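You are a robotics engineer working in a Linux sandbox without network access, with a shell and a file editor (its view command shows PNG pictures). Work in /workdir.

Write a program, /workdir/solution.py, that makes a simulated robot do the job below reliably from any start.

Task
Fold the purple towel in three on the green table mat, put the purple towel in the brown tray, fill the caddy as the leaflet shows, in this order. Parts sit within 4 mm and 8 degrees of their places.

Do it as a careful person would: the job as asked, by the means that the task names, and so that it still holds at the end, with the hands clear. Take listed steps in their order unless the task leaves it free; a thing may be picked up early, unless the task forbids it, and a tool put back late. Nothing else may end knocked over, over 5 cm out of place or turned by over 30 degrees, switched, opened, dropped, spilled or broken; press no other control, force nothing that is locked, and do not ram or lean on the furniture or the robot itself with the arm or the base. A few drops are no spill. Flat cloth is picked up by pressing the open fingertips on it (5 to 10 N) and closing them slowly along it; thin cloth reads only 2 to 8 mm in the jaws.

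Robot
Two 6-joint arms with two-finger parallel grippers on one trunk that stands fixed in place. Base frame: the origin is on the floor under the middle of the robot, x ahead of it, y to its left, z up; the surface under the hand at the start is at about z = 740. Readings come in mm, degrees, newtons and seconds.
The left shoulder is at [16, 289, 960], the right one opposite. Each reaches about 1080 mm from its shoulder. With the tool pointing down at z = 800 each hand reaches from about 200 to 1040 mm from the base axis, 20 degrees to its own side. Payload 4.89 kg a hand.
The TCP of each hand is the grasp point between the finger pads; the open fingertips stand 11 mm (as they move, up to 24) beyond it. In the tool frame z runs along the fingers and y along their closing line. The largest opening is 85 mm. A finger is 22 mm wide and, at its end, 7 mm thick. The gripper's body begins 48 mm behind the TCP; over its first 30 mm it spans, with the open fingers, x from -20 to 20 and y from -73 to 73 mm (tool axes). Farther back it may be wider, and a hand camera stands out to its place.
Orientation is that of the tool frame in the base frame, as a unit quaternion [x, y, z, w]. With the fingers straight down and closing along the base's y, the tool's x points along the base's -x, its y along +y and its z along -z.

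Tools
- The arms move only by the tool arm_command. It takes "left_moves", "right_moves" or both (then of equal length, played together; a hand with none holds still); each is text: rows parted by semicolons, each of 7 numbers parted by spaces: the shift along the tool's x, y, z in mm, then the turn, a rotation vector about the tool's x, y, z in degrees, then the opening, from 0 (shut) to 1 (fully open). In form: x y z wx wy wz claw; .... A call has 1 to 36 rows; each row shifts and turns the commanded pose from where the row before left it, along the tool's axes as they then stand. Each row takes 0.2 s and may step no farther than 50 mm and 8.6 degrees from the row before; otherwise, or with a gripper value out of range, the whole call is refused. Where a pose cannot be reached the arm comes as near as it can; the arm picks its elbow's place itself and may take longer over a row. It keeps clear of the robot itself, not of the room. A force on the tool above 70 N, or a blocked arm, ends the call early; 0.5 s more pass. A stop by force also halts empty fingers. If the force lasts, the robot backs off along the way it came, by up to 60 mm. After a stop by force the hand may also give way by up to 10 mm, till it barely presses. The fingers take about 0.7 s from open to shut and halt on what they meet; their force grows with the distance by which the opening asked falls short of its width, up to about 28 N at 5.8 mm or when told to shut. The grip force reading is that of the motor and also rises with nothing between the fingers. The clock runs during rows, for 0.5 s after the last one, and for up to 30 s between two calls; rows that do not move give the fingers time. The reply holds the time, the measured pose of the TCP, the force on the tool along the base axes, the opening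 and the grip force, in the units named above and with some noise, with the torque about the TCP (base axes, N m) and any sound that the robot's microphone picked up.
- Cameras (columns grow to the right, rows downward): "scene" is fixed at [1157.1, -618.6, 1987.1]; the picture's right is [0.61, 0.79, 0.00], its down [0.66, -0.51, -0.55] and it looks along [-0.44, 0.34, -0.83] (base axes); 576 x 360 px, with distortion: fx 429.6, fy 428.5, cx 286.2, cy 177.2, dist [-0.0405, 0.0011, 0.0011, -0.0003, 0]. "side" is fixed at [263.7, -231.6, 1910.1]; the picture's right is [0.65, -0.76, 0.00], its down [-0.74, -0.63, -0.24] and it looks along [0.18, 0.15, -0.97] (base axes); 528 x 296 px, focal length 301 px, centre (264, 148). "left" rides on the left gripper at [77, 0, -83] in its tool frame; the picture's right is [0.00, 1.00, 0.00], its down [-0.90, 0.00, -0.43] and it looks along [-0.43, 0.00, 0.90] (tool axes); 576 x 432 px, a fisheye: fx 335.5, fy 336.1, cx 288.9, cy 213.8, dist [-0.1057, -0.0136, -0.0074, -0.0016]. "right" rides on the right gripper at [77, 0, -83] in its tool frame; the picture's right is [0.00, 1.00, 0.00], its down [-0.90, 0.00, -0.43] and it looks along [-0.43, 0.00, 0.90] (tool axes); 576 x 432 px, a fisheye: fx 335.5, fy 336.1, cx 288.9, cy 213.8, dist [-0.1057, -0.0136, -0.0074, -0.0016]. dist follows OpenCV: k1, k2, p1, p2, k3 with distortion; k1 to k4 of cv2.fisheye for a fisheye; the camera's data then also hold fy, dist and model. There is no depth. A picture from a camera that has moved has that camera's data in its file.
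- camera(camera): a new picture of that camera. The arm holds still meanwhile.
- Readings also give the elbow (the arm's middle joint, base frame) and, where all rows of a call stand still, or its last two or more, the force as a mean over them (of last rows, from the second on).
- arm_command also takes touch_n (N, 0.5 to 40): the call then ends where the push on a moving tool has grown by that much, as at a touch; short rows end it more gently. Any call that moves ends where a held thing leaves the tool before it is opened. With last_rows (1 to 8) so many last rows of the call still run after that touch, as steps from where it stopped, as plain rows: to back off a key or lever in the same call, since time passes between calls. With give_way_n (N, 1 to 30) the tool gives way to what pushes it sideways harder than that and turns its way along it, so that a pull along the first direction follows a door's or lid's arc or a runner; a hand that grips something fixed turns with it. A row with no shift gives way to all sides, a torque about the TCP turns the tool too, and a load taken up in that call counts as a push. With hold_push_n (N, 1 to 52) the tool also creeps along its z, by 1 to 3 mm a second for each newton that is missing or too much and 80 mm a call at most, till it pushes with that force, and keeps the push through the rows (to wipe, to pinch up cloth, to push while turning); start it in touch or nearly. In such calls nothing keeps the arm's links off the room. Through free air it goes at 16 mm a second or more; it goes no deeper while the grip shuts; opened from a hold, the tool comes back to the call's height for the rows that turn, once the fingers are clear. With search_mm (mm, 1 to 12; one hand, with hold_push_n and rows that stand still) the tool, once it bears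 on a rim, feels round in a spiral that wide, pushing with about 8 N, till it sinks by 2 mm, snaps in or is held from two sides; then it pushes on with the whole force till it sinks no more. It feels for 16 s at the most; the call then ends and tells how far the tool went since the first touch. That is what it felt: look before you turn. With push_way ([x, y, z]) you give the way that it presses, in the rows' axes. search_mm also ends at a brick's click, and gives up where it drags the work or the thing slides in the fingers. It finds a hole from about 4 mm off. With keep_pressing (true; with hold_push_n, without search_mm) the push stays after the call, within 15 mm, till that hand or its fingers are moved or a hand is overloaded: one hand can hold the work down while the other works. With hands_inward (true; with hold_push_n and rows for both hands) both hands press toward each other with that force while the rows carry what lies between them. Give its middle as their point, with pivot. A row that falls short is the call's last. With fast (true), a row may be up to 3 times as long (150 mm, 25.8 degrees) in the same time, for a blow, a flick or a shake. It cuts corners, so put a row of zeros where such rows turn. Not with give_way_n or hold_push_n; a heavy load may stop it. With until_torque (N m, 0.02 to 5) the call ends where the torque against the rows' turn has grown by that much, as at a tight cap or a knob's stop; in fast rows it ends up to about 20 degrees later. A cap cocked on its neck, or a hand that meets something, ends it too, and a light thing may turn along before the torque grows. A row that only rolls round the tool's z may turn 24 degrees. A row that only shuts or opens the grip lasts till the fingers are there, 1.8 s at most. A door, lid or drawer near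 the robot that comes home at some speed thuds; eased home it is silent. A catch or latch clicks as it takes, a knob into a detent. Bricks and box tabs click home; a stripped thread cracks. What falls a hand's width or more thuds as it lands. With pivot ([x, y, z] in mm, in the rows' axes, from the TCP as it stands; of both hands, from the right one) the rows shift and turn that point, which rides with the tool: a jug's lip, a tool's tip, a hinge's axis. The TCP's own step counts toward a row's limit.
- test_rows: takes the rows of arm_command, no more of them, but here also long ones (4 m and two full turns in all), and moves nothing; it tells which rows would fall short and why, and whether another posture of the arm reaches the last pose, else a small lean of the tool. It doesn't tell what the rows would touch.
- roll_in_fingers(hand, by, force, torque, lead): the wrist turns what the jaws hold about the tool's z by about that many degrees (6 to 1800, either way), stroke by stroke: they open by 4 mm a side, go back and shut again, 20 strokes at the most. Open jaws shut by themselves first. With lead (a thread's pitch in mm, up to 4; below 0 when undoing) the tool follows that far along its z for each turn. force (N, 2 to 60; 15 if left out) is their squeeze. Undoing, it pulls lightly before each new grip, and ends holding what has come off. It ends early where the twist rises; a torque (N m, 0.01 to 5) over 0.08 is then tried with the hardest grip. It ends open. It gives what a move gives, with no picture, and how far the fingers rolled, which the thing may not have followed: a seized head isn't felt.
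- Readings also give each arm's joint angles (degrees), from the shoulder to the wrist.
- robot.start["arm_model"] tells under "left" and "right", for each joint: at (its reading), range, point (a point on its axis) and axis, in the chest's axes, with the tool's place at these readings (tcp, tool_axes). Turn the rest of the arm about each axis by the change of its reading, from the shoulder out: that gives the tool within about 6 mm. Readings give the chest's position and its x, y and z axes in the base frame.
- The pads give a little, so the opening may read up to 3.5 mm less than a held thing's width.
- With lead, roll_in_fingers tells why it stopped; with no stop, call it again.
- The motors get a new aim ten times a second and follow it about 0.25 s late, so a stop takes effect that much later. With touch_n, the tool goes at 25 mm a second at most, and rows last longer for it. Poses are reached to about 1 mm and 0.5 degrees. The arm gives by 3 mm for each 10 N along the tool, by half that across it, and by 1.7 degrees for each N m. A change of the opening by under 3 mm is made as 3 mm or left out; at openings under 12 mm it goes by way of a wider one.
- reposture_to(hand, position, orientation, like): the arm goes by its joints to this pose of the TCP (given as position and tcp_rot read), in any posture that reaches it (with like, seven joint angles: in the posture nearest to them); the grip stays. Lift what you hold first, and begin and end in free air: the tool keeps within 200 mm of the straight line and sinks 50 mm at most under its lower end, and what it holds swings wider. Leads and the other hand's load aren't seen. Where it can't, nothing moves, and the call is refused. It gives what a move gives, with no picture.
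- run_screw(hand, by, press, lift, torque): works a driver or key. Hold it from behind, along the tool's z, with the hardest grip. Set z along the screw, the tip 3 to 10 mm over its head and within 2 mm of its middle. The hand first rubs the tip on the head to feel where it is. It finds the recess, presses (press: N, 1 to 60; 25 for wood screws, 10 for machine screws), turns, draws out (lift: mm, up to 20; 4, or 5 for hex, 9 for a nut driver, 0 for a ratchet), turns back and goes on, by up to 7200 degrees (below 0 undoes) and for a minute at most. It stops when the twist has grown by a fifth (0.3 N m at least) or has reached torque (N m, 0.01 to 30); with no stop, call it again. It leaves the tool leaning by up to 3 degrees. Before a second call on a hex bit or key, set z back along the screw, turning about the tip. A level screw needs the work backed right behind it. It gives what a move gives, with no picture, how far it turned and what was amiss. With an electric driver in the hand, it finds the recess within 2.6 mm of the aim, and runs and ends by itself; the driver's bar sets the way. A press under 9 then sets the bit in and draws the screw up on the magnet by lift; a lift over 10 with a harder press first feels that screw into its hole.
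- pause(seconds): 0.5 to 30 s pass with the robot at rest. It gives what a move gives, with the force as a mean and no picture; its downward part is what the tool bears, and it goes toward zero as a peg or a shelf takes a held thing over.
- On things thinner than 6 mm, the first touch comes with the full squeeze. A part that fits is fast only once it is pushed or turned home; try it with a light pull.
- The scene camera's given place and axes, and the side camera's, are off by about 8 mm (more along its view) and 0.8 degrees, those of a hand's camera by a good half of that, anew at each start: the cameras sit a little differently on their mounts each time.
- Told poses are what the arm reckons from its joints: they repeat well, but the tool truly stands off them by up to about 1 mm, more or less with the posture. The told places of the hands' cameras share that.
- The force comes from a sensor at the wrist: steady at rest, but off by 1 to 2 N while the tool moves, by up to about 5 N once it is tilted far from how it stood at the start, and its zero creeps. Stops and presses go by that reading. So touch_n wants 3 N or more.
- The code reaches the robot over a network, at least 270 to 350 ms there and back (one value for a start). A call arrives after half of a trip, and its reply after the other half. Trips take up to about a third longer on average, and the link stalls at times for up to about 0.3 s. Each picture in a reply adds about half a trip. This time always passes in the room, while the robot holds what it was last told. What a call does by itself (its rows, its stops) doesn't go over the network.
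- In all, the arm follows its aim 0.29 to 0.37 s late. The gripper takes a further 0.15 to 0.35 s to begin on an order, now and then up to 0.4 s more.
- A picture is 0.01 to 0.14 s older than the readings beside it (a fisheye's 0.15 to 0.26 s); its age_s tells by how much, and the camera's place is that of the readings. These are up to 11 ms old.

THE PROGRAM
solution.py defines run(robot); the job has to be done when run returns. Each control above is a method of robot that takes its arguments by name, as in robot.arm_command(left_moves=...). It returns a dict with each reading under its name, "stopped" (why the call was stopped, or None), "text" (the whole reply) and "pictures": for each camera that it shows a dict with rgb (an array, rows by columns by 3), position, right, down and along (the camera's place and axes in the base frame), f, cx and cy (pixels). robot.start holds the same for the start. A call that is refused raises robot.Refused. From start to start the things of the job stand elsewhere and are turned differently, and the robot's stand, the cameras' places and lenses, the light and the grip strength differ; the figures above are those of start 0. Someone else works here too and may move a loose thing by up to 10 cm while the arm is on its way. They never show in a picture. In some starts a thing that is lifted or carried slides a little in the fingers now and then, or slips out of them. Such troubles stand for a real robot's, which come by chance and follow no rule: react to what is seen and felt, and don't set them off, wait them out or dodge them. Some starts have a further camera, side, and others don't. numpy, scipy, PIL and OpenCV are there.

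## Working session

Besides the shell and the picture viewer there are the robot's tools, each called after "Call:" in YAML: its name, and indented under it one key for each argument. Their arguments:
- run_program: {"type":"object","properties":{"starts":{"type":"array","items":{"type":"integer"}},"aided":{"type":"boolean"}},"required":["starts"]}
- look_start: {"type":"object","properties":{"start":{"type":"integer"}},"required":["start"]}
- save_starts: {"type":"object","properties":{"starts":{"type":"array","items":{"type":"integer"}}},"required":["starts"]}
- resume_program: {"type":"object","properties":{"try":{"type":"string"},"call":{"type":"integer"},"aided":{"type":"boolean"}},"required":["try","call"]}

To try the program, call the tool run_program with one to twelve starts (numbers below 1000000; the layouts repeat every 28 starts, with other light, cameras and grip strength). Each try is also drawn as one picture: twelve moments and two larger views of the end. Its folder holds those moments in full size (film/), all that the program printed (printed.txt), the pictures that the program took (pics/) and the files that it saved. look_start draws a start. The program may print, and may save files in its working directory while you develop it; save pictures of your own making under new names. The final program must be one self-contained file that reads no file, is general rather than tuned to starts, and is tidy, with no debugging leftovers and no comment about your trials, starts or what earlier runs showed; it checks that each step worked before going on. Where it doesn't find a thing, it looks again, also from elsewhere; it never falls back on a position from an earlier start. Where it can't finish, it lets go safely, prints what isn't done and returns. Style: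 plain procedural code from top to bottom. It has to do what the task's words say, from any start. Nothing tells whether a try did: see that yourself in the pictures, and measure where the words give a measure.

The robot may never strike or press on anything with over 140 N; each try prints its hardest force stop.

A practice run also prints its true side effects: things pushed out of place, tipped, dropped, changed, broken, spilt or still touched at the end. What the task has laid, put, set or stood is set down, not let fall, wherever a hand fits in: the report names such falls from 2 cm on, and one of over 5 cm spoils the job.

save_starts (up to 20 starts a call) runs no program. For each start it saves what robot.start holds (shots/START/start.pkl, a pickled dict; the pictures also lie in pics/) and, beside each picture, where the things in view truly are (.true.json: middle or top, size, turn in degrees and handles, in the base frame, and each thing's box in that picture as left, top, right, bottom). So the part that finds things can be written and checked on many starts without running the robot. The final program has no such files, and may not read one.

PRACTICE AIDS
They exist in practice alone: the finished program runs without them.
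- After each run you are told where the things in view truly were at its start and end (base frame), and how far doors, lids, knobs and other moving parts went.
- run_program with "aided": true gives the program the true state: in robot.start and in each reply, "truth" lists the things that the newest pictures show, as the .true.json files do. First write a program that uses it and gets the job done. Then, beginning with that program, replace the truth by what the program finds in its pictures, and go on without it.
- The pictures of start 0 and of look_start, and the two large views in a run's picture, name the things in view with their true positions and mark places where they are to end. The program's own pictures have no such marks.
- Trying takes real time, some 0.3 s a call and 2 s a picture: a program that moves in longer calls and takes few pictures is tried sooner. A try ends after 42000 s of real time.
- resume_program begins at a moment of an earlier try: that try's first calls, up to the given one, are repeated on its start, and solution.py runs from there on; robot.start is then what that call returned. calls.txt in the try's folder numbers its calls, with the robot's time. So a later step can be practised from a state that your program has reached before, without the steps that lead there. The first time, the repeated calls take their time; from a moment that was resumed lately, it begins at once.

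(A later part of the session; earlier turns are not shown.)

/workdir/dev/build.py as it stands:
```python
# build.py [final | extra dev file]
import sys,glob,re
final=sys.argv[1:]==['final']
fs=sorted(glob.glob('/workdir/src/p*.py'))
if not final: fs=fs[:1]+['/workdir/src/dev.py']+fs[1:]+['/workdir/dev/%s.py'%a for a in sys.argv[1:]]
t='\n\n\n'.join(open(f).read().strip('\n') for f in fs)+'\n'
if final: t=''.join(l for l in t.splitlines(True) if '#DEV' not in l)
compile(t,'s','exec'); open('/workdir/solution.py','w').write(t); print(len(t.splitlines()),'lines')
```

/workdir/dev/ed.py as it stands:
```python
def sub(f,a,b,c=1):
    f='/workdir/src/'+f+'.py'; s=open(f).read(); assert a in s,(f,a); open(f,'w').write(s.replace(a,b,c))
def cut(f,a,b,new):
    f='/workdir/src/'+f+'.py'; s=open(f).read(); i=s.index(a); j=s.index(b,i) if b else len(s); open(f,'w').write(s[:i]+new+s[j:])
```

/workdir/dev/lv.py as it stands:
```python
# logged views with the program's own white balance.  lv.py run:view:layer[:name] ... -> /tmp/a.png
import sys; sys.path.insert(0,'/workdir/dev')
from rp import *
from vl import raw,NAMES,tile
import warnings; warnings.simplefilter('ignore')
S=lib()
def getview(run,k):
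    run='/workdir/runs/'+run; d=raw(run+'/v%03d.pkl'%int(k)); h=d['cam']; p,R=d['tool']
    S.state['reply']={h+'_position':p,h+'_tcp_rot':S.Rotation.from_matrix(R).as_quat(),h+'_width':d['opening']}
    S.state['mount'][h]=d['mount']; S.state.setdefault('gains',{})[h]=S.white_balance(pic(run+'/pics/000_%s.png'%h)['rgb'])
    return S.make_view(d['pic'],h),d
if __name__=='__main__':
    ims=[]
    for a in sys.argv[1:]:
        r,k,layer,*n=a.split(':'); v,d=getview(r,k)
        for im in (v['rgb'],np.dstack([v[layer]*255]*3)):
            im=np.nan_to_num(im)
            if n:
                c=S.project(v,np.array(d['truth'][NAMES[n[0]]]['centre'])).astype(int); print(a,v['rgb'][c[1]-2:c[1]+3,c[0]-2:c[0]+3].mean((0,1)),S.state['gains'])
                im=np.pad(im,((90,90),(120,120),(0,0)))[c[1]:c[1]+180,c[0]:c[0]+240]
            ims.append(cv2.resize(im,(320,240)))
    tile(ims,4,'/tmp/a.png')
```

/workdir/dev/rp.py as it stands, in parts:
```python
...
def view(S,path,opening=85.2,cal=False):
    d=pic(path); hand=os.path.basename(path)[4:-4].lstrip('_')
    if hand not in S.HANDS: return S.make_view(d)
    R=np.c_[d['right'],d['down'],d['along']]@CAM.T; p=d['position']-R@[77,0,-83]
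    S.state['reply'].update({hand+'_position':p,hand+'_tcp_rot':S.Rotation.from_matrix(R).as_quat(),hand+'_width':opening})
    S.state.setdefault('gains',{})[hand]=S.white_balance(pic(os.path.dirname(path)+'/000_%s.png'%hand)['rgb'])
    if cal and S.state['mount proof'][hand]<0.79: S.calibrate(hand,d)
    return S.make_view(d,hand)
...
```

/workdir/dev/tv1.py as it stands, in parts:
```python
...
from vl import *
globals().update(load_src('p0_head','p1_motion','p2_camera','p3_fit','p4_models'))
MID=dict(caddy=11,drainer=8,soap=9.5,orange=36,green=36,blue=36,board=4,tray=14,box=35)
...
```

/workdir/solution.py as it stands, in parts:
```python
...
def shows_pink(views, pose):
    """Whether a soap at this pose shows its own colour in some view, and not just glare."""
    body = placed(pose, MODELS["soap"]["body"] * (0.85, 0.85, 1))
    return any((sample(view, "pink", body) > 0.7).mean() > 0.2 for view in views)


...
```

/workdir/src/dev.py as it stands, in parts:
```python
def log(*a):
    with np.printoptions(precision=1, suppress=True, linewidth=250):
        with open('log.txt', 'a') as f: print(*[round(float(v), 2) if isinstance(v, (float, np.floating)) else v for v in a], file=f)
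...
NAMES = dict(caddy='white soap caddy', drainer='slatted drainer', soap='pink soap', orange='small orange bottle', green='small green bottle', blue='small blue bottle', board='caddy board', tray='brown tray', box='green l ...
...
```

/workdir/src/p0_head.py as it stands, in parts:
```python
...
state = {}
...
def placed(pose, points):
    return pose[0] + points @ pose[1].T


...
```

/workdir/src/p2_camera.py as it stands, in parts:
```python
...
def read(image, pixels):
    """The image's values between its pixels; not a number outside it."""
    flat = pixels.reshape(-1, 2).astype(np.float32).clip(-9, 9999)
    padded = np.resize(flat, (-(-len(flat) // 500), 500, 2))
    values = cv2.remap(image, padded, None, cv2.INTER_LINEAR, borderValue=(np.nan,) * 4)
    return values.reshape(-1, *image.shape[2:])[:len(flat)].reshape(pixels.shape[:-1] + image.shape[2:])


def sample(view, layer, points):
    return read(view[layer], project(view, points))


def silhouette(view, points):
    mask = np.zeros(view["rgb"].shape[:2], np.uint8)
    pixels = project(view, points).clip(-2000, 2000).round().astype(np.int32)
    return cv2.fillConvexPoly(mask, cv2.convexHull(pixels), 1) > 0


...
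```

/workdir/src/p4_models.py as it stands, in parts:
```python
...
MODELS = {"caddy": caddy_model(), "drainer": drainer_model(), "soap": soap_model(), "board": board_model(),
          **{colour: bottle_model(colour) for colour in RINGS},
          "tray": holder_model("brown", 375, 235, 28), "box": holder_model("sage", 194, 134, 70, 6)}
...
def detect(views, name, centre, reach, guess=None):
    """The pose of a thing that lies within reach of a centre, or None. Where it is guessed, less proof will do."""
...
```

View /tmp/a.png

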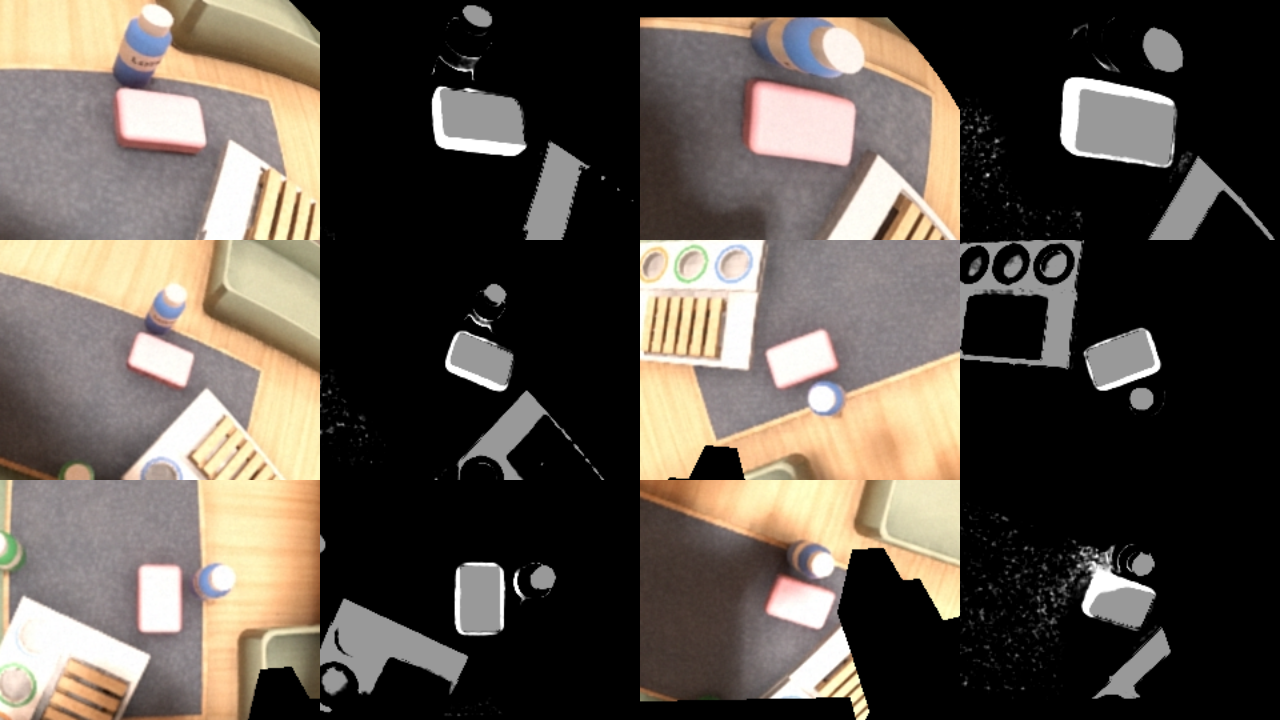

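```bash
cd /workdir && cat > dev/sb.py <<'E'
import sys; sys.path.insert(0,'/workdir/dev')
from lv import *
import pickle; cv2.setNumThreads(1)
def cases():
    out=[]; seen={}
    for r in sorted(glob.glob('/workdir/runs/0[5-7]*_start*')):
        if os.path.exists(r+'/log.txt') and os.path.exists(r+'/pics/000_left.png') and '\nmount' in open(r+'/log.txt').read() and os.path.exists(r+'/v008.pkl'): seen[r.split('start')[1]]=r
    for r in seen.values():
        L=open(r+'/log.txt').read().split('\n'); V=[(i,int(l.split()[1]),l.split()[2]) for i,l in enumerate(L) if l.strip().startswith('view')]
        m=next(i for i,l in enumerate(L) if l.startswith('mount')); left=[k for i,k,h in V if h=='left' and i<m]; after=[k for i,k,h in V if i>m]
        if after: out.append((r[14:],left[-5:-2],after[0]))
        for i,l in enumerate(L):
            if 'detect soap' in l and i>m+6:
                ks=[(k,h) for j,k,h in V if j<i][-2:]
                if ks[0][1]==ks[1][1]: out.append((r[14:],[k for k,h in ks],ks[-1][0]))
    return out
def one(c):
    r,ks,mk=c
    vs=[getview(r,k)[0] for k in ks]; d=getview(r,mk)[1]; t=d['truth'].get(NAMES['soap'])
    if not t: return []
    c=np.array(t['centre']); S.detect(vs,'soap',c+(20,-30,0),(300,260)); out=[]
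    for pose,share,score in S.state['last']:
        if share>0.5:
            body=S.placed(pose,S.MODELS['soap']['body']); e=np.linalg.norm(body.mean(0)-c)
            old=max((S.sample(v,'pink',S.placed(pose,S.MODELS['soap']['body']*(.85,.85,1)))>0.7).mean() for v in vs)
            new=np.nanmax([(v['pink'][S.silhouette(v,body)]>0.7).mean() for v in vs])
            out.append((r,ks,round(e),round(float(share),2),round(float(old),2),round(float(new),2)))
    return out
if __name__=='__main__':
    from multiprocessing import Pool
    with Pool(2) as P: R=sum(P.map(one,cases(),2),[])
    T=[r for r in R if r[2]<7]; F=[r for r in R if r[2]>45]
    print(len(T),len(F)); print('true, lowest new'); [print(r) for r in sorted(T,key=lambda r:r[5])[:14]]
    print('true, old<0.2',sum(r[4]<=.2 for r in T)); print('false, highest new'); [print(r) for r in sorted(F,key=lambda r:-r[5])[:14]]
E
time python3 dev/sb.py
```

```text
167 8
true, lowest new
('076_start2074', [60, 61], 2, 0.66, 0.07, 0.19)
('076_start2074', [59, 60], 3, 0.82, 0.13, 0.22)
('076_start2074', [63, 64], 5, 0.96, 0.2, 0.27)
('076_start2074', [57, 58], 2, 0.91, 0.2, 0.28)
('076_start2074', [63, 64], 2, 0.91, 0.19, 0.28)
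('076_start3268', [48, 49], 1, 0.83, 0.16, 0.3)
('076_start2074', [65, 66], 1, 0.64, 0.23, 0.3)
('076_start3268', [50, 51], 2, 0.71, 0.43, 0.48)
('070_start500002', [36, 37], 0, 0.85, 0.58, 0.65)
('070_start500002', [36, 37], 0, 0.88, 0.58, 0.65)
('070_start500002', [36, 37], 0, 0.84, 0.58, 0.65)
('070_start500020', [18, 19], 1, 0.94, 0.82, 0.66)
('070_start500020', [18, 19], 1, 0.93, 0.82, 0.66)
('070_start500020', [18, 19], 1, 0.93, 0.83, 0.66)
true, old<0.2 6
false, highest new
('069_start500004', [3, 4, 5], 268, 0.53, 0.0, 0.0)
('069_start500004', [3, 4, 5], 267, 0.52, 0.0, 0.0)
('069_start500075', [7, 8], 195, 0.5, 0.0, 0.0)
('068_start500012', [42, 43], 204, 0.53, 0.0, 0.0)
('076_start3268', [50, 51], 112, 0.59, 0.0, 0.0)
('076_start2074', [60, 61], 59, 0.6, 0.0, 0.0)
('076_start2074', [60, 61], 59, 0.57, 0.0, 0.0)
('076_start2074', [62, 63], 65, 0.52, 0.0, 0.0)
real	0m38.205s
user	1m10.358s
sys	0m2.962s
```

```bash
cd /workdir && python3 - <<'E'
import sys; sys.path.insert(0,'dev')
from ed import *
sub('p4_models','''    body = placed(pose, MODELS["soap"]["body"] * (0.85, 0.85, 1))
    return any((sample(view, "pink", body) > 0.7).mean() > 0.2 for view in views)
''','''    patches = (view["pink"][silhouette(view, placed(pose, MODELS["soap"]["body"]))] for view in views)
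    return any((patch > 0.7).sum() > 0.1 * len(patch) for patch in patches)
''')
E
python3 dev/build.py final && awk 'length>120' solution.py; grep -n "DEV\|log(" solution.py | head; python3 -c "print([4032+24+29*k for k in range(12)],[(4032+24+29*k)%28 for k in range(12)])"
```

```text
1630 lines
372:    red, green, blue = np.moveaxis(np.log(cv2.GaussianBlur(rgb.astype(np.float32), (0, 0), 1.5) + 8), 2, 0)
388:    logs = np.minimum(np.log(cv2.GaussianBlur(rgb, (0, 0), 0.7) + 8) + gains, 5.57)
[4056, 4085, 4114, 4143, 4172, 4201, 4230, 4259, 4288, 4317, 4346, 4375] [24, 25, 26, 27, 0, 1, 2, 3, 4, 5, 6, 7]
```

Call:
run_program:
  starts: [4052,4056,4085,4114,4143,4172,4201,4230,4259,4288,4317,4346]

```text
start 4052: the program ran to its end; ended at 626 s after 291 calls; force stops 0; side effects: none; picture: runs/077_start4052/film.png
truly, at the start (base frame, mm): purple towel middle [505.0, -209.0, 743.0], its own corners [[349.0, -433.0, 744.0], [647.0, -436.0, 743.0], [655.0, 6.0, 743.0], [357.0, 9.0, 743.0]], 100% lying open; green table mat top [505.0, -210.0, 740.0], turned -90.0 degrees; tray top [524.0, -615.0, 745.0], turned -96.0 degrees; white soap caddy middle [597.0, 36.0, 759.0], turned 174.0 degrees; slatted drainer middle [357.0, 200.0, 756.0], turned 3.0 degrees; pink soap middle [372.0, 80.0, 757.0], turned 0.0 degrees; small orange bottle middle [379.0, -16.0, 781.0], turned 141.0 degrees; small green bottle middle [486.0, 78.0, 784.0], turned -18.0 degrees; small blue bottle middle [585.0, 190.0, 784.0], turned 51.0 degrees; caddy board middle [490.0, 135.0, 744.0], turned -90.0 degrees; green linen box middle [669.0, 314.0, 775.0], turned -92.0 degrees; brown tray middle [524.0, -615.0, 754.0], turned -96.0 degrees; leaflet middle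 [873.0, -125.0, 873.0], turned -77.0 degrees; teal t-shirt middle [840.0, -713.0, 770.0], its own corners (two of the hem, then the upper outer ends) [[786.0, -729.0, 741.0], [798.0, -667.0, 741.0], [822.0, -617.0, 741.0], [885.0, -731.0, 741.0]], the middle of its top edge [828.0, -662.0, 773.0], 21% lying open
truly, at the end (base frame, mm): purple towel middle [519.0, -612.0, 758.0], its own corners [[372.0, -540.0, 748.0], [665.0, -555.0, 777.0], [648.0, -691.0, 755.0], [375.0, -640.0, 748.0]], 32% lying open; green table mat top [505.0, -210.0, 740.0], turned -90.0 degrees; tray top [524.0, -615.0, 745.0], turned -96.0 degrees; white soap caddy middle [597.0, 35.0, 758.0], turned 175.0 degrees; slatted drainer middle [598.0, 58.0, 767.0], turned -6.0 degrees; pink soap middle [600.0, 59.0, 784.0], turned -6.0 degrees; small orange bottle middle [639.0, -7.0, 788.0], turned 133.0 degrees; small green bottle middle [594.0, -3.0, 788.0], turned -11.0 degrees; small blue bottle middle [549.0, 2.0, 788.0], turned 87.0 degrees; brown tray middle [524.0, -615.0, 754.0], turned -96.0 degrees; green linen box middle [669.0, 314.0, 775.0], turned -92.0 degrees; caddy board middle [490.0, 135.0, 744.0], turned -90.0 degrees
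Done: the towel lies folded in the tray and the caddy is filled.

start 4056: the program ran to its end; ended at 586 s after 277 calls; force stops 0; side effects: none; picture: runs/077_start4056/film.png
truly, at the start (base frame, mm): purple towel middle [555.0, -109.0, 743.0], its own corners [[399.0, -333.0, 744.0], [697.0, -336.0, 743.0], [705.0, 106.0, 745.0], [407.0, 109.0, 743.0]], 100% lying open; green table mat top [555.0, -110.0, 740.0], turned -90.0 degrees; tray top [555.0, -534.0, 745.0], turned -90.0 degrees; white soap caddy middle [676.0, 139.0, 759.0], turned 95.0 degrees; slatted drainer middle [444.0, 261.0, 756.0], turned -47.0 degrees; pink soap middle [559.0, 150.0, 757.0], turned -58.0 degrees; small orange bottle middle [545.0, 83.0, 781.0], turned 148.0 degrees; small green bottle middle [417.0, 76.0, 781.0], turned -10.0 degrees; small blue bottle middle [525.0, 337.0, 776.0], turned 104.0 degrees; green linen box middle [678.0, 402.0, 775.0], turned -95.0 degrees; caddy board middle [587.0, 211.0, 744.0], turned -90.0 degrees; brown tray middle [555.0, -534.0, 754.0], turned -90.0 degrees; leaflet middle [919.0, -10.0, 873.0], turned -93.0 degrees
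truly, at the end (base frame, mm): purple towel middle [551.0, -540.0, 758.0], its own corners [[394.0, -492.0, 748.0], [686.0, -467.0, 779.0], [694.0, -597.0, 755.0], [409.0, -591.0, 757.0]], 32% lying open; green table mat top [555.0, -110.0, 740.0], turned -90.0 degrees; tray top [555.0, -534.0, 745.0], turned -90.0 degrees; white soap caddy middle [674.0, 139.0, 759.0], turned 94.0 degrees; slatted drainer middle [700.0, 140.0, 765.0], turned -85.0 degrees; pink soap middle [699.0, 141.0, 782.0], turned -85.0 degrees; small orange bottle middle [643.0, 91.0, 793.0], turned 92.0 degrees; small green bottle middle [641.0, 136.0, 793.0], turned -3.0 degrees; small blue bottle middle [637.0, 181.0, 793.0], turned 49.0 degrees; brown tray middle [555.0, -534.0, 754.0], turned -90.0 degrees; green linen box middle [678.0, 402.0, 775.0], turned -95.0 degrees; caddy board middle [587.0, 211.0, 744.0], turned -90.0 degrees; banded pack of pillowcases middle [478.0, -886.0, 967.0], turned 179.0 degrees; banded pack of pillowcases middle [478.0, -886.0, 932.0], turned -178.0 degrees; banded pack of pillowcases middle [477.0, -886.0, 897.0], turned -178.0 degrees
Done: the towel lies folded in the tray and the caddy is filled.

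start 4085: the program ran to its end; ended at 545 s after 241 calls; force stops 0; side effects: none; picture: runs/077_start4085/film.png
truly, at the start (base frame, mm): purple towel middle [405.0, -159.0, 743.0], its own corners [[249.0, -383.0, 744.0], [547.0, -386.0, 743.0], [555.0, 56.0, 745.0], [257.0, 59.0, 743.0]], 100% lying open; green table mat top [405.0, -160.0, 740.0], turned -90.0 degrees; tray top [396.0, -546.0, 745.0], turned -90.0 degrees; white soap caddy middle [529.0, 132.0, 759.0], turned 176.0 degrees; slatted drainer middle [246.0, 268.0, 755.0], turned -46.0 degrees; pink soap middle [301.0, 156.0, 757.0], turned 107.0 degrees; small orange bottle middle [271.0, 20.0, 781.0], turned -100.0 degrees; small green bottle middle [385.0, 114.0, 784.0], turned -162.0 degrees; small blue bottle middle [378.0, 242.0, 784.0], turned 129.0 degrees; green linen box middle [555.0, 364.0, 775.0], turned -90.0 degrees; leaflet middle [751.0, -137.0, 873.0], turned -86.0 degrees; caddy board middle [390.0, 185.0, 744.0], turned -90.0 degrees; brown tray middle [396.0, -546.0, 754.0], turned -90.0 degrees
truly, at the end (base frame, mm): purple towel middle [385.0, -556.0, 758.0], its own corners [[229.0, -512.0, 748.0], [518.0, -482.0, 784.0], [528.0, -609.0, 757.0], [239.0, -601.0, 756.0]], 32% lying open; green table mat top [405.0, -160.0, 740.0], turned -90.0 degrees; tray top [396.0, -546.0, 745.0], turned -90.0 degrees; white soap caddy middle [529.0, 132.0, 759.0], turned 176.0 degrees; slatted drainer middle [531.0, 157.0, 765.0], turned -4.0 degrees; pink soap middle [531.0, 157.0, 782.0], turned 176.0 degrees; small orange bottle middle [571.0, 95.0, 793.0], turned -133.0 degrees; small green bottle middle [526.0, 98.0, 793.0], turned -167.0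 degrees; small blue bottle middle [481.0, 101.0, 793.0], turned 141.0 degrees; brown tray middle [396.0, -546.0, 754.0], turned -90.0 degrees; green linen box middle [555.0, 364.0, 775.0], turned -90.0 degrees; caddy board middle [390.0, 185.0, 744.0], turned -90.0 degrees; teal t-shirt middle [740.0, -663.0, 770.0], its own corners (two of the hem, then the upper outer ends) [[686.0, -679.0, 741.0], [699.0, -616.0, 741.0], [722.0, -567.0, 741.0], [785.0, -680.0, 741.0]], the middle of its top edge [728.0, -612.0, 773.0], 21% lying open
Done: the towel lies folded in the tray and the caddy is filled.

start 4114: the program ran to its end; ended at 646 s after 296 calls; force stops 0; side effects: none; picture: runs/077_start4114/film.png
truly, at the start (base frame, mm): purple towel middle [455.0, -259.0, 743.0], its own corners [[299.0, -483.0, 744.0], [597.0, -486.0, 743.0], [605.0, -44.0, 745.0], [307.0, -41.0, 743.0]], 100% lying open; green table mat top [455.0, -260.0, 740.0], turned -90.0 degrees; tray top [459.0, -665.0, 745.0], turned -104.0 degrees; white soap caddy middle [557.0, 11.0, 759.0], turned -86.0 degrees; slatted drainer middle [356.0, 166.0, 756.0], turned 17.0 degrees; pink soap middle [351.0, -58.0, 755.0], turned -148.0 degrees; small orange bottle middle [455.0, -47.0, 781.0], turned -158.0 degrees; small green bottle middle [325.0, 10.0, 784.0], turned -95.0 degrees; small blue bottle middle [525.0, 132.0, 784.0], turned 57.0 degrees; caddy board middle [440.0, 85.0, 744.0], turned -90.0 degrees; brown tray middle [459.0, -665.0, 754.0], turned -104.0 degrees; green linen box middle [611.0, 267.0, 775.0], turned -87.0 degrees
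truly, at the end (base frame, mm): purple towel middle [456.0, -676.0, 758.0], its own corners [[318.0, -584.0, 748.0], [608.0, -629.0, 776.0], [579.0, -768.0, 760.0], [316.0, -691.0, 755.0]], 33% lying open; green table mat top [455.0, -260.0, 740.0], turned -90.0 degrees; tray top [459.0, -665.0, 745.0], turned -104.0 degrees; white soap caddy middle [557.0, 11.0, 759.0], turned -86.0 degrees; slatted drainer middle [532.0, 10.0, 765.0], turned 94.0 degrees; pink soap middle [533.0, 9.0, 782.0], turned 94.0 degrees; small orange bottle middle [587.0, 58.0, 793.0], turned 143.0 degrees; small green bottle middle [590.0, 13.0, 793.0], turned -92.0 degrees; small blue bottle middle [594.0, -31.0, 793.0], turned 13.0 degrees; brown tray middle [459.0, -665.0, 754.0], turned -104.0 degrees; green linen box middle [611.0, 267.0, 775.0], turned -87.0 degrees
Done: the towel lies folded in the tray and the caddy is filled.

start 4143: the program ran to its end; ended at 311 s after 137 calls; force stops 0; side effects: none; picture: runs/077_start4143/film.png
truly, at the start (base frame, mm): purple towel middle [405.0, -109.0, 743.0], its own corners [[249.0, -333.0, 744.0], [547.0, -336.0, 743.0], [555.0, 106.0, 745.0], [257.0, 109.0, 743.0]], 100% lying open; green table mat top [405.0, -110.0, 740.0], turned -90.0 degrees; tray top [401.0, -477.0, 745.0], turned -89.0 degrees; white soap caddy middle [490.0, 191.0, 759.0], turned -141.0 degrees; slatted drainer middle [256.0, 280.0, 756.0], turned -122.0 degrees; pink soap middle [341.0, 240.0, 757.0], turned 100.0 degrees; small orange bottle middle [329.0, 89.0, 781.0], turned 148.0 degrees; small green bottle middle [361.0, 162.0, 784.0], turned -72.0 degrees; small blue bottle middle [350.0, 297.0, 784.0], turned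 -90.0 degrees; leaflet middle [761.0, 71.0, 873.0], turned -72.0 degrees; green linen box middle [547.0, 424.0, 775.0], turned -88.0 degrees; caddy board middle [390.0, 235.0, 744.0], turned -90.0 degrees
truly, at the end (base frame, mm): purple towel middle [407.0, -85.0, 743.0], its own corners [[246.0, -303.0, 744.0], [545.0, -313.0, 743.0], [555.0, 124.0, 745.0], [269.0, 130.0, 743.0]], 100% lying open; green table mat top [405.0, -110.0, 740.0], turned -90.0 degrees; tray top [401.0, -477.0, 745.0], turned -89.0 degrees; white soap caddy middle [490.0, 191.0, 759.0], turned -141.0 degrees; slatted drainer middle [256.0, 280.0, 756.0], turned -122.0 degrees; pink soap middle [341.0, 240.0, 757.0], turned 100.0 degrees; small orange bottle middle [430.0, 287.0, 784.0], turned 147.0 degrees; small green bottle middle [361.0, 162.0, 784.0], turned -72.0 degrees; small blue bottle middle [350.0, 297.0, 784.0], turned -90.0 degrees; brown tray middle [401.0, -477.0, 754.0], turned -89.0 degrees; green linen box middle [547.0, 424.0, 775.0], turned -88.0 degrees; caddy board middle [390.0, 235.0, 744.0], turned -90.0 degrees; teal t-shirt middle [740.0, -613.0, 770.0], its own corners (two of the hem, then the upper outer ends) [[686.0, -629.0, 741.0], [698.0, -567.0, 741.0], [722.0, -517.0, 741.0], [785.0, -631.0, 741.0]], the middle of its top edge [728.0, -562.0, 773.0], 21% lying open; banded pack of pillowcases middle [328.0, -886.0, 967.0], turned 179.0 degrees; banded pack of pillowcases middle [328.0, -886.0, 932.0], turned -178.0 degrees
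Stopped because the towel's corners could not be pinched up. Not done: fold the towel, put it in the tray, fill the caddy.

start 4172: the program ran to its end; ended at 582 s after 258 calls; force stops 0; side effects: none; picture: runs/077_start4172/film.png
truly, at the start (base frame, mm): purple towel middle [505.0, -159.0, 743.0], its own corners [[349.0, -383.0, 744.0], [647.0, -386.0, 743.0], [655.0, 56.0, 745.0], [357.0, 59.0, 742.0]], 100% lying open; green table mat top [505.0, -160.0, 740.0], turned -90.0 degrees; tray top [493.0, -528.0, 745.0], turned -85.0 degrees; white soap caddy middle [592.0, 118.0, 759.0], turned -120.0 degrees; slatted drainer middle [369.0, 251.0, 756.0], turned -54.0 degrees; pink soap middle [360.0, 48.0, 754.0], turned -88.0 degrees; small orange bottle middle [457.0, 146.0, 784.0], turned 104.0 degrees; small green bottle middle [440.0, 59.0, 757.0], turned -4.0 degrees; small blue bottle middle [620.0, 241.0, 784.0], turned -75.0 degrees; caddy board middle [504.0, 189.0, 744.0], turned -89.0 degrees; green linen box middle [660.0, 370.0, 775.0], turned -90.0 degrees; leaflet middle [873.0, -9.0, 873.0], turned -97.0 degrees; brown tray middle [493.0, -528.0, 754.0], turned -85.0 degrees
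truly, at the end (base frame, mm): purple towel middle [491.0, -543.0, 759.0], its own corners [[333.0, -500.0, 751.0], [622.0, -463.0, 779.0], [635.0, -595.0, 756.0], [356.0, -596.0, 757.0]], 31% lying open; green table mat top [505.0, -160.0, 740.0], turned -90.0 degrees; tray top [493.0, -528.0, 745.0], turned -85.0 degrees; white soap caddy middle [593.0, 118.0, 759.0], turned -120.0 degrees; slatted drainer middle [572.0, 131.0, 765.0], turned -121.0 degrees; pink soap middle [572.0, 130.0, 782.0], turned -121.0 degrees; small orange bottle middle [645.0, 139.0, 793.0], turned 162.0 degrees; small green bottle middle [622.0, 100.0, 793.0], turned -44.0 degrees; small blue bottle middle [599.0, 62.0, 793.0], turned -132.0 degrees; brown tray middle [493.0, -528.0, 754.0], turned -85.0 degrees; green linen box middle [660.0, 370.0, 775.0], turned -90.0 degrees; caddy board middle [504.0, 189.0, 744.0], turned -89.0 degrees
Done: the towel lies folded in the tray and the caddy is filled.

start 4201: the program ran to its end; ended at 640 s after 292 calls; force stops 0; side effects: none; picture: runs/077_start4201/film.png
truly, at the start (base frame, mm): purple towel middle [605.0, -259.0, 743.0], its own corners [[449.0, -482.0, 746.0], [747.0, -486.0, 743.0], [755.0, -44.0, 745.0], [457.0, -41.0, 743.0]], 100% lying open; green table mat top [605.0, -260.0, 740.0], turned -90.0 degrees; tray top [612.0, -629.0, 745.0], turned -99.0 degrees; white soap caddy middle [697.0, 3.0, 759.0], turned -57.0 degrees; slatted drainer middle [459.0, 175.0, 756.0], turned 110.0 degrees; pink soap middle [519.0, 27.0, 757.0], turned 114.0 degrees; small orange bottle middle [527.0, -54.0, 781.0], turned -73.0 degrees; small green bottle middle [580.0, 4.0, 784.0], turned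 -53.0 degrees; small blue bottle middle [605.0, 146.0, 784.0], turned 93.0 degrees; caddy board middle [601.0, 91.0, 744.0], turned -89.0 degrees; green linen box middle [760.0, 270.0, 775.0], turned -90.0 degrees; brown tray middle [612.0, -629.0, 754.0], turned -99.0 degrees
truly, at the end (base frame, mm): purple towel middle [618.0, -632.0, 758.0], its own corners [[501.0, -520.0, 765.0], [774.0, -605.0, 748.0], [745.0, -692.0, 756.0], [458.0, -643.0, 748.0]], 33% lying open; green table mat top [605.0, -260.0, 740.0], turned -90.0 degrees; tray top [612.0, -629.0, 745.0], turned -99.0 degrees; white soap caddy middle [695.0, 15.0, 759.0], turned -56.0 degrees; slatted drainer middle [674.0, 0.0, 765.0], turned 124.0 degrees; pink soap middle [675.0, 0.0, 782.0], turned 124.0 degrees; small orange bottle middle [698.0, 71.0, 793.0], turned -75.0 degrees; small green bottle middle [723.0, 34.0, 793.0], turned -32.0 degrees; small blue bottle middle [749.0, -4.0, 793.0], turned 39.0 degrees; brown tray middle [612.0, -629.0, 754.0], turned -99.0 degrees; green linen box middle [760.0, 270.0, 775.0], turned -90.0 degrees
Done: the towel lies folded in the tray and the caddy is filled.

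start 4230: the program ran to its end; ended at 535 s after 245 calls; force stops 0; side effects: none; picture: runs/077_start4230/film.png
truly, at the start (base frame, mm): purple towel middle [605.0, -159.0, 743.0], its own corners [[449.0, -383.0, 744.0], [747.0, -386.0, 743.0], [755.0, 56.0, 745.0], [456.0, 59.0, 743.0]], 100% lying open; green table mat top [605.0, -160.0, 740.0], turned -90.0 degrees; tray top [602.0, -544.0, 745.0], turned -79.0 degrees; white soap caddy middle [710.0, 136.0, 759.0], turned 154.0 degrees; slatted drainer middle [444.0, 288.0, 754.0], turned -74.0 degrees; pink soap middle [517.0, 29.0, 755.0], turned -8.0 degrees; small orange bottle middle [491.0, 98.0, 784.0], turned 84.0 degrees; small green bottle middle [586.0, 100.0, 784.0], turned -99.0 degrees; small blue bottle middle [613.0, 267.0, 784.0], turned 24.0 degrees; caddy board middle [577.0, 182.0, 744.0], turned -90.0 degrees; green linen box middle [750.0, 372.0, 775.0], turned -89.0 degrees; brown tray middle [602.0, -544.0, 754.0], turned -79.0 degrees; leaflet middle [956.0, -98.0, 873.0], turned -99.0 degrees; teal t-shirt middle [940.0, -663.0, 770.0], its own corners (two of the hem, then the upper outer ends) [[886.0, -679.0, 741.0], [899.0, -616.0, 741.0], [922.0, -567.0, 741.0], [985.0, -680.0, 741.0]], the middle of its top edge [928.0, -611.0, 773.0], 21% lying open
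truly, at the end (base frame, mm): purple towel middle [607.0, -543.0, 757.0], its own corners [[448.0, -501.0, 766.0], [725.0, -451.0, 748.0], [759.0, -553.0, 755.0], [472.0, -619.0, 760.0]], 32% lying open; green table mat top [605.0, -160.0, 740.0], turned -90.0 degrees; tray top [602.0, -544.0, 745.0], turned -79.0 degrees; white soap caddy middle [710.0, 136.0, 759.0], turned 154.0 degrees; slatted drainer middle [721.0, 158.0, 765.0], turned -25.0 degrees; pink soap middle [721.0, 158.0, 782.0], turned -25.0 degrees; small orange bottle middle [736.0, 86.0, 793.0], turned 89.0 degrees; small green bottle middle [696.0, 106.0, 793.0], turned -109.0 degrees; small blue bottle middle [655.0, 125.0, 793.0], turned 14.0 degrees; brown tray middle [602.0, -544.0, 754.0], turned -79.0 degrees; green linen box middle [750.0, 372.0, 775.0], turned -89.0 degrees; caddy board middle [577.0, 182.0, 744.0], turned -90.0 degrees
Done: the towel lies folded in the tray and the caddy is filled.

start 4259: the program ran to its end; ended at 600 s after 271 calls; force stops 0; side effects: none; picture: runs/077_start4259/film.png
truly, at the start (base frame, mm): purple towel middle [505.0, -259.0, 743.0], its own corners [[349.0, -483.0, 744.0], [647.0, -486.0, 743.0], [655.0, -44.0, 745.0], [357.0, -41.0, 742.0]], 100% lying open; green table mat top [505.0, -260.0, 740.0], turned -90.0 degrees; tray top [499.0, -623.0, 745.0], turned -95.0 degrees; white soap caddy middle [624.0, 20.0, 759.0], turned 58.0 degrees; slatted drainer middle [353.0, 144.0, 756.0], turned -124.0 degrees; pink soap middle [358.0, -66.0, 754.0], turned -165.0 degrees; small orange bottle middle [481.0, 88.0, 784.0], turned -113.0 degrees; small green bottle middle [449.0, -72.0, 781.0], turned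 -1.0 degrees; small blue bottle middle [450.0, 147.0, 784.0], turned -90.0 degrees; brown tray middle [499.0, -623.0, 754.0], turned -95.0 degrees; caddy board middle [490.0, 85.0, 744.0], turned -90.0 degrees; green linen box middle [666.0, 261.0, 775.0], turned -90.0 degrees; leaflet middle [866.0, -126.0, 873.0], turned -93.0 degrees; teal t-shirt middle [840.0, -763.0, 770.0], its own corners (two of the hem, then the upper outer ends) [[786.0, -779.0, 741.0], [799.0, -716.0, 741.0], [822.0, -667.0, 741.0], [885.0, -780.0, 741.0]], the middle of its top edge [828.0, -712.0, 773.0], 21% lying open
truly, at the end (base frame, mm): purple towel middle [497.0, -629.0, 757.0], its own corners [[350.0, -565.0, 748.0], [644.0, -569.0, 778.0], [632.0, -693.0, 756.0], [350.0, -667.0, 754.0]], 33% lying open; green table mat top [505.0, -260.0, 740.0], turned -90.0 degrees; tray top [499.0, -623.0, 745.0], turned -95.0 degrees; white soap caddy middle [624.0, 20.0, 759.0], turned 58.0 degrees; slatted drainer middle [645.0, 7.0, 765.0], turned -122.0 degrees; pink soap middle [644.0, 7.0, 782.0], turned -122.0 degrees; small orange bottle middle [571.0, 0.0, 793.0], turned -56.0 degrees; small green bottle middle [594.0, 38.0, 793.0], turned -8.0 degrees; small blue bottle middle [619.0, 76.0, 793.0], turned -35.0 degrees; brown tray middle [499.0, -623.0, 754.0], turned -95.0 degrees; green linen box middle [666.0, 261.0, 775.0], turned -90.0 degrees
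Done: the towel lies folded in the tray and the caddy is filled.

start 4288: the program ran to its end; ended at 536 s after 254 calls; force stops 0; side effects: none; picture: runs/077_start4288/film.png
truly, at the start (base frame, mm): purple towel middle [455.0, -109.0, 743.0], its own corners [[299.0, -333.0, 744.0], [597.0, -336.0, 743.0], [605.0, 106.0, 745.0], [307.0, 109.0, 743.0]], 100% lying open; green table mat top [455.0, -110.0, 740.0], turned -90.0 degrees; tray top [467.0, -511.0, 745.0], turned -85.0 degrees; white soap caddy middle [556.0, 181.0, 759.0], turned 33.0 degrees; slatted drainer middle [390.0, 312.0, 756.0], turned -46.0 degrees; pink soap middle [311.0, 112.0, 756.0], turned -124.0 degrees; small orange bottle middle [401.0, 86.0, 781.0], turned -176.0 degrees; small green bottle middle [407.0, 228.0, 784.0], turned -164.0 degrees; small blue bottle middle [466.0, 313.0, 784.0], turned 79.0 degrees; caddy board middle [434.0, 234.0, 744.0], turned -88.0 degrees; green linen box middle [610.0, 420.0, 775.0], turned -90.0 degrees; brown tray middle [467.0, -511.0, 754.0], turned -85.0 degrees; leaflet middle [826.0, -36.0, 873.0], turned -97.0 degrees
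truly, at the end (base frame, mm): purple towel middle [466.0, -517.0, 762.0], its own corners [[305.0, -466.0, 748.0], [601.0, -435.0, 755.0], [603.0, -565.0, 756.0], [335.0, -570.0, 753.0]], 29% lying open; green table mat top [455.0, -110.0, 740.0], turned -90.0 degrees; tray top [467.0, -511.0, 745.0], turned -85.0 degrees; white soap caddy middle [556.0, 181.0, 759.0], turned 33.0 degrees; slatted drainer middle [570.0, 161.0, 765.0], turned 33.0 degrees; pink soap middle [569.0, 160.0, 782.0], turned -147.0 degrees; small orange bottle middle [501.0, 186.0, 793.0], turned -117.0 degrees; small green bottle middle [539.0, 209.0, 793.0], turned -161.0 degrees; small blue bottle middle [576.0, 233.0, 793.0], turned 113.0 degrees; brown tray middle [467.0, -511.0, 754.0], turned -85.0 degrees; green linen box middle [610.0, 420.0, 775.0], turned -90.0 degrees; caddy board middle [434.0, 234.0, 744.0], turned -88.0 degrees; banded pack of pillowcases middle [378.0, -886.0, 967.0], turned 179.0 degrees; banded pack of pillowcases middle [378.0, -886.0, 932.0], turned -178.0 degrees; banded pack of pillowcases middle [378.0, -886.0, 897.0], turned -178.0 degrees; teal t-shirt middle [790.0, -613.0, 770.0], its own corners (two of the hem, then the upper outer ends) [[736.0, -629.0, 741.0], [749.0, -566.0, 741.0], [772.0, -517.0, 741.0], [835.0, -630.0, 741.0]], the middle of its top edge [778.0, -562.0, 773.0], 21% lying open
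Done: the towel lies folded in the tray and the caddy is filled.

start 4317: the program ran to its end; ended at 529 s after 233 calls; force stops 0; side effects: none; picture: runs/077_start4317/film.png
truly, at the start (base frame, mm): purple towel middle [405.0, -209.0, 743.0], its own corners [[249.0, -433.0, 744.0], [547.0, -436.0, 743.0], [555.0, 6.0, 745.0], [257.0, 9.0, 743.0]], 100% lying open; green table mat top [405.0, -210.0, 740.0], turned -90.0 degrees; tray top [396.0, -591.0, 745.0], turned -82.0 degrees; white soap caddy middle [511.0, 142.0, 759.0], turned -90.0 degrees; slatted drainer middle [268.0, 227.0, 753.0], turned 175.0 degrees; pink soap middle [316.0, 119.0, 757.0], turned -14.0 degrees; small orange bottle middle [419.0, 33.0, 776.0], turned 156.0 degrees; small green bottle middle [338.0, 39.0, 776.0], turned 112.0 degrees; small blue bottle middle [342.0, 222.0, 784.0], turned 63.0 degrees; leaflet middle [745.0, -185.0, 873.0], turned -105.0 degrees; caddy board middle [419.0, 142.0, 744.0], turned -90.0 degrees; teal t-shirt middle [740.0, -713.0, 770.0], its own corners (two of the hem, then the upper outer ends) [[686.0, -729.0, 741.0], [698.0, -667.0, 741.0], [722.0, -617.0, 741.0], [785.0, -731.0, 741.0]], the middle of its top edge [728.0, -662.0, 773.0], 21% lying open; green linen box middle [560.0, 320.0, 775.0], turned -90.0 degrees; brown tray middle [396.0, -591.0, 754.0], turned -82.0 degrees
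truly, at the end (base frame, mm): purple towel middle [393.0, -595.0, 758.0], its own corners [[233.0, -545.0, 748.0], [519.0, -507.0, 779.0], [538.0, -643.0, 759.0], [266.0, -647.0, 753.0]], 33% lying open; green table mat top [405.0, -210.0, 740.0], turned -90.0 degrees; tray top [396.0, -591.0, 745.0], turned -82.0 degrees; white soap caddy middle [511.0, 142.0, 759.0], turned -90.0 degrees; slatted drainer middle [487.0, 141.0, 765.0], turned 90.0 degrees; pink soap middle [487.0, 141.0, 782.0], turned -90.0 degrees; small orange bottle middle [545.0, 186.0, 793.0], turned 96.0 degrees; small green bottle middle [546.0, 141.0, 793.0], turned 113.0 degrees; small blue bottle middle [546.0, 96.0, 793.0], turned 4.0 degrees; brown tray middle [396.0, -591.0, 754.0], turned -82.0 degrees; green linen box middle [560.0, 320.0, 775.0], turned -90.0 degrees; caddy board middle [419.0, 142.0, 744.0], turned -90.0 degrees; leaflet middle [745.0, -185.0, 873.0], turned -105.0 degrees
Done: the towel lies folded in the tray and the caddy is filled.

start 4346: the program ran to its end; ended at 544 s after 251 calls; force stops 0; side effects: none; picture: runs/077_start4346/film.png
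truly, at the start (base frame, mm): purple towel middle [605.0, -209.0, 743.0], its own corners [[449.0, -433.0, 744.0], [747.0, -436.0, 743.0], [755.0, 6.0, 745.0], [457.0, 9.0, 743.0]], 100% lying open; green table mat top [605.0, -210.0, 740.0], turned -90.0 degrees; tray top [603.0, -614.0, 745.0], turned -103.0 degrees; white soap caddy middle [715.0, 124.0, 759.0], turned 169.0 degrees; slatted drainer middle [529.0, 228.0, 756.0], turned -74.0 degrees; pink soap middle [511.0, 109.0, 757.0], turned 172.0 degrees; small orange bottle middle [596.0, 89.0, 784.0], turned -74.0 degrees; small green bottle middle [632.0, -19.0, 781.0], turned -116.0 degrees; small blue bottle middle [445.0, 50.0, 776.0], turned -146.0 degrees; caddy board middle [638.0, 142.0, 744.0], turned -91.0 degrees; green linen box middle [732.0, 324.0, 775.0], turned -88.0 degrees; brown tray middle [603.0, -614.0, 754.0], turned -103.0 degrees
truly, at the end (base frame, mm): purple towel middle [608.0, -616.0, 758.0], its own corners [[481.0, -509.0, 774.0], [758.0, -590.0, 753.0], [734.0, -692.0, 755.0], [450.0, -626.0, 765.0]], 32% lying open; green table mat top [605.0, -210.0, 740.0], turned -90.0 degrees; tray top [603.0, -614.0, 745.0], turned -103.0 degrees; white soap caddy middle [714.0, 123.0, 759.0], turned 169.0 degrees; slatted drainer middle [719.0, 147.0, 765.0], turned -11.0 degrees; pink soap middle [718.0, 147.0, 782.0], turned 169.0 degrees; small orange bottle middle [752.0, 80.0, 793.0], turned -69.0 degrees; small green bottle middle [708.0, 88.0, 793.0], turned -158.0 degrees; small blue bottle middle [664.0, 97.0, 793.0], turned 143.0 degrees; brown tray middle [603.0, -614.0, 754.0], turned -103.0 degrees; green linen box middle [732.0, 324.0, 775.0], turned -88.0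 degrees
Done: the towel lies folded in the tray and the caddy is filled.
```

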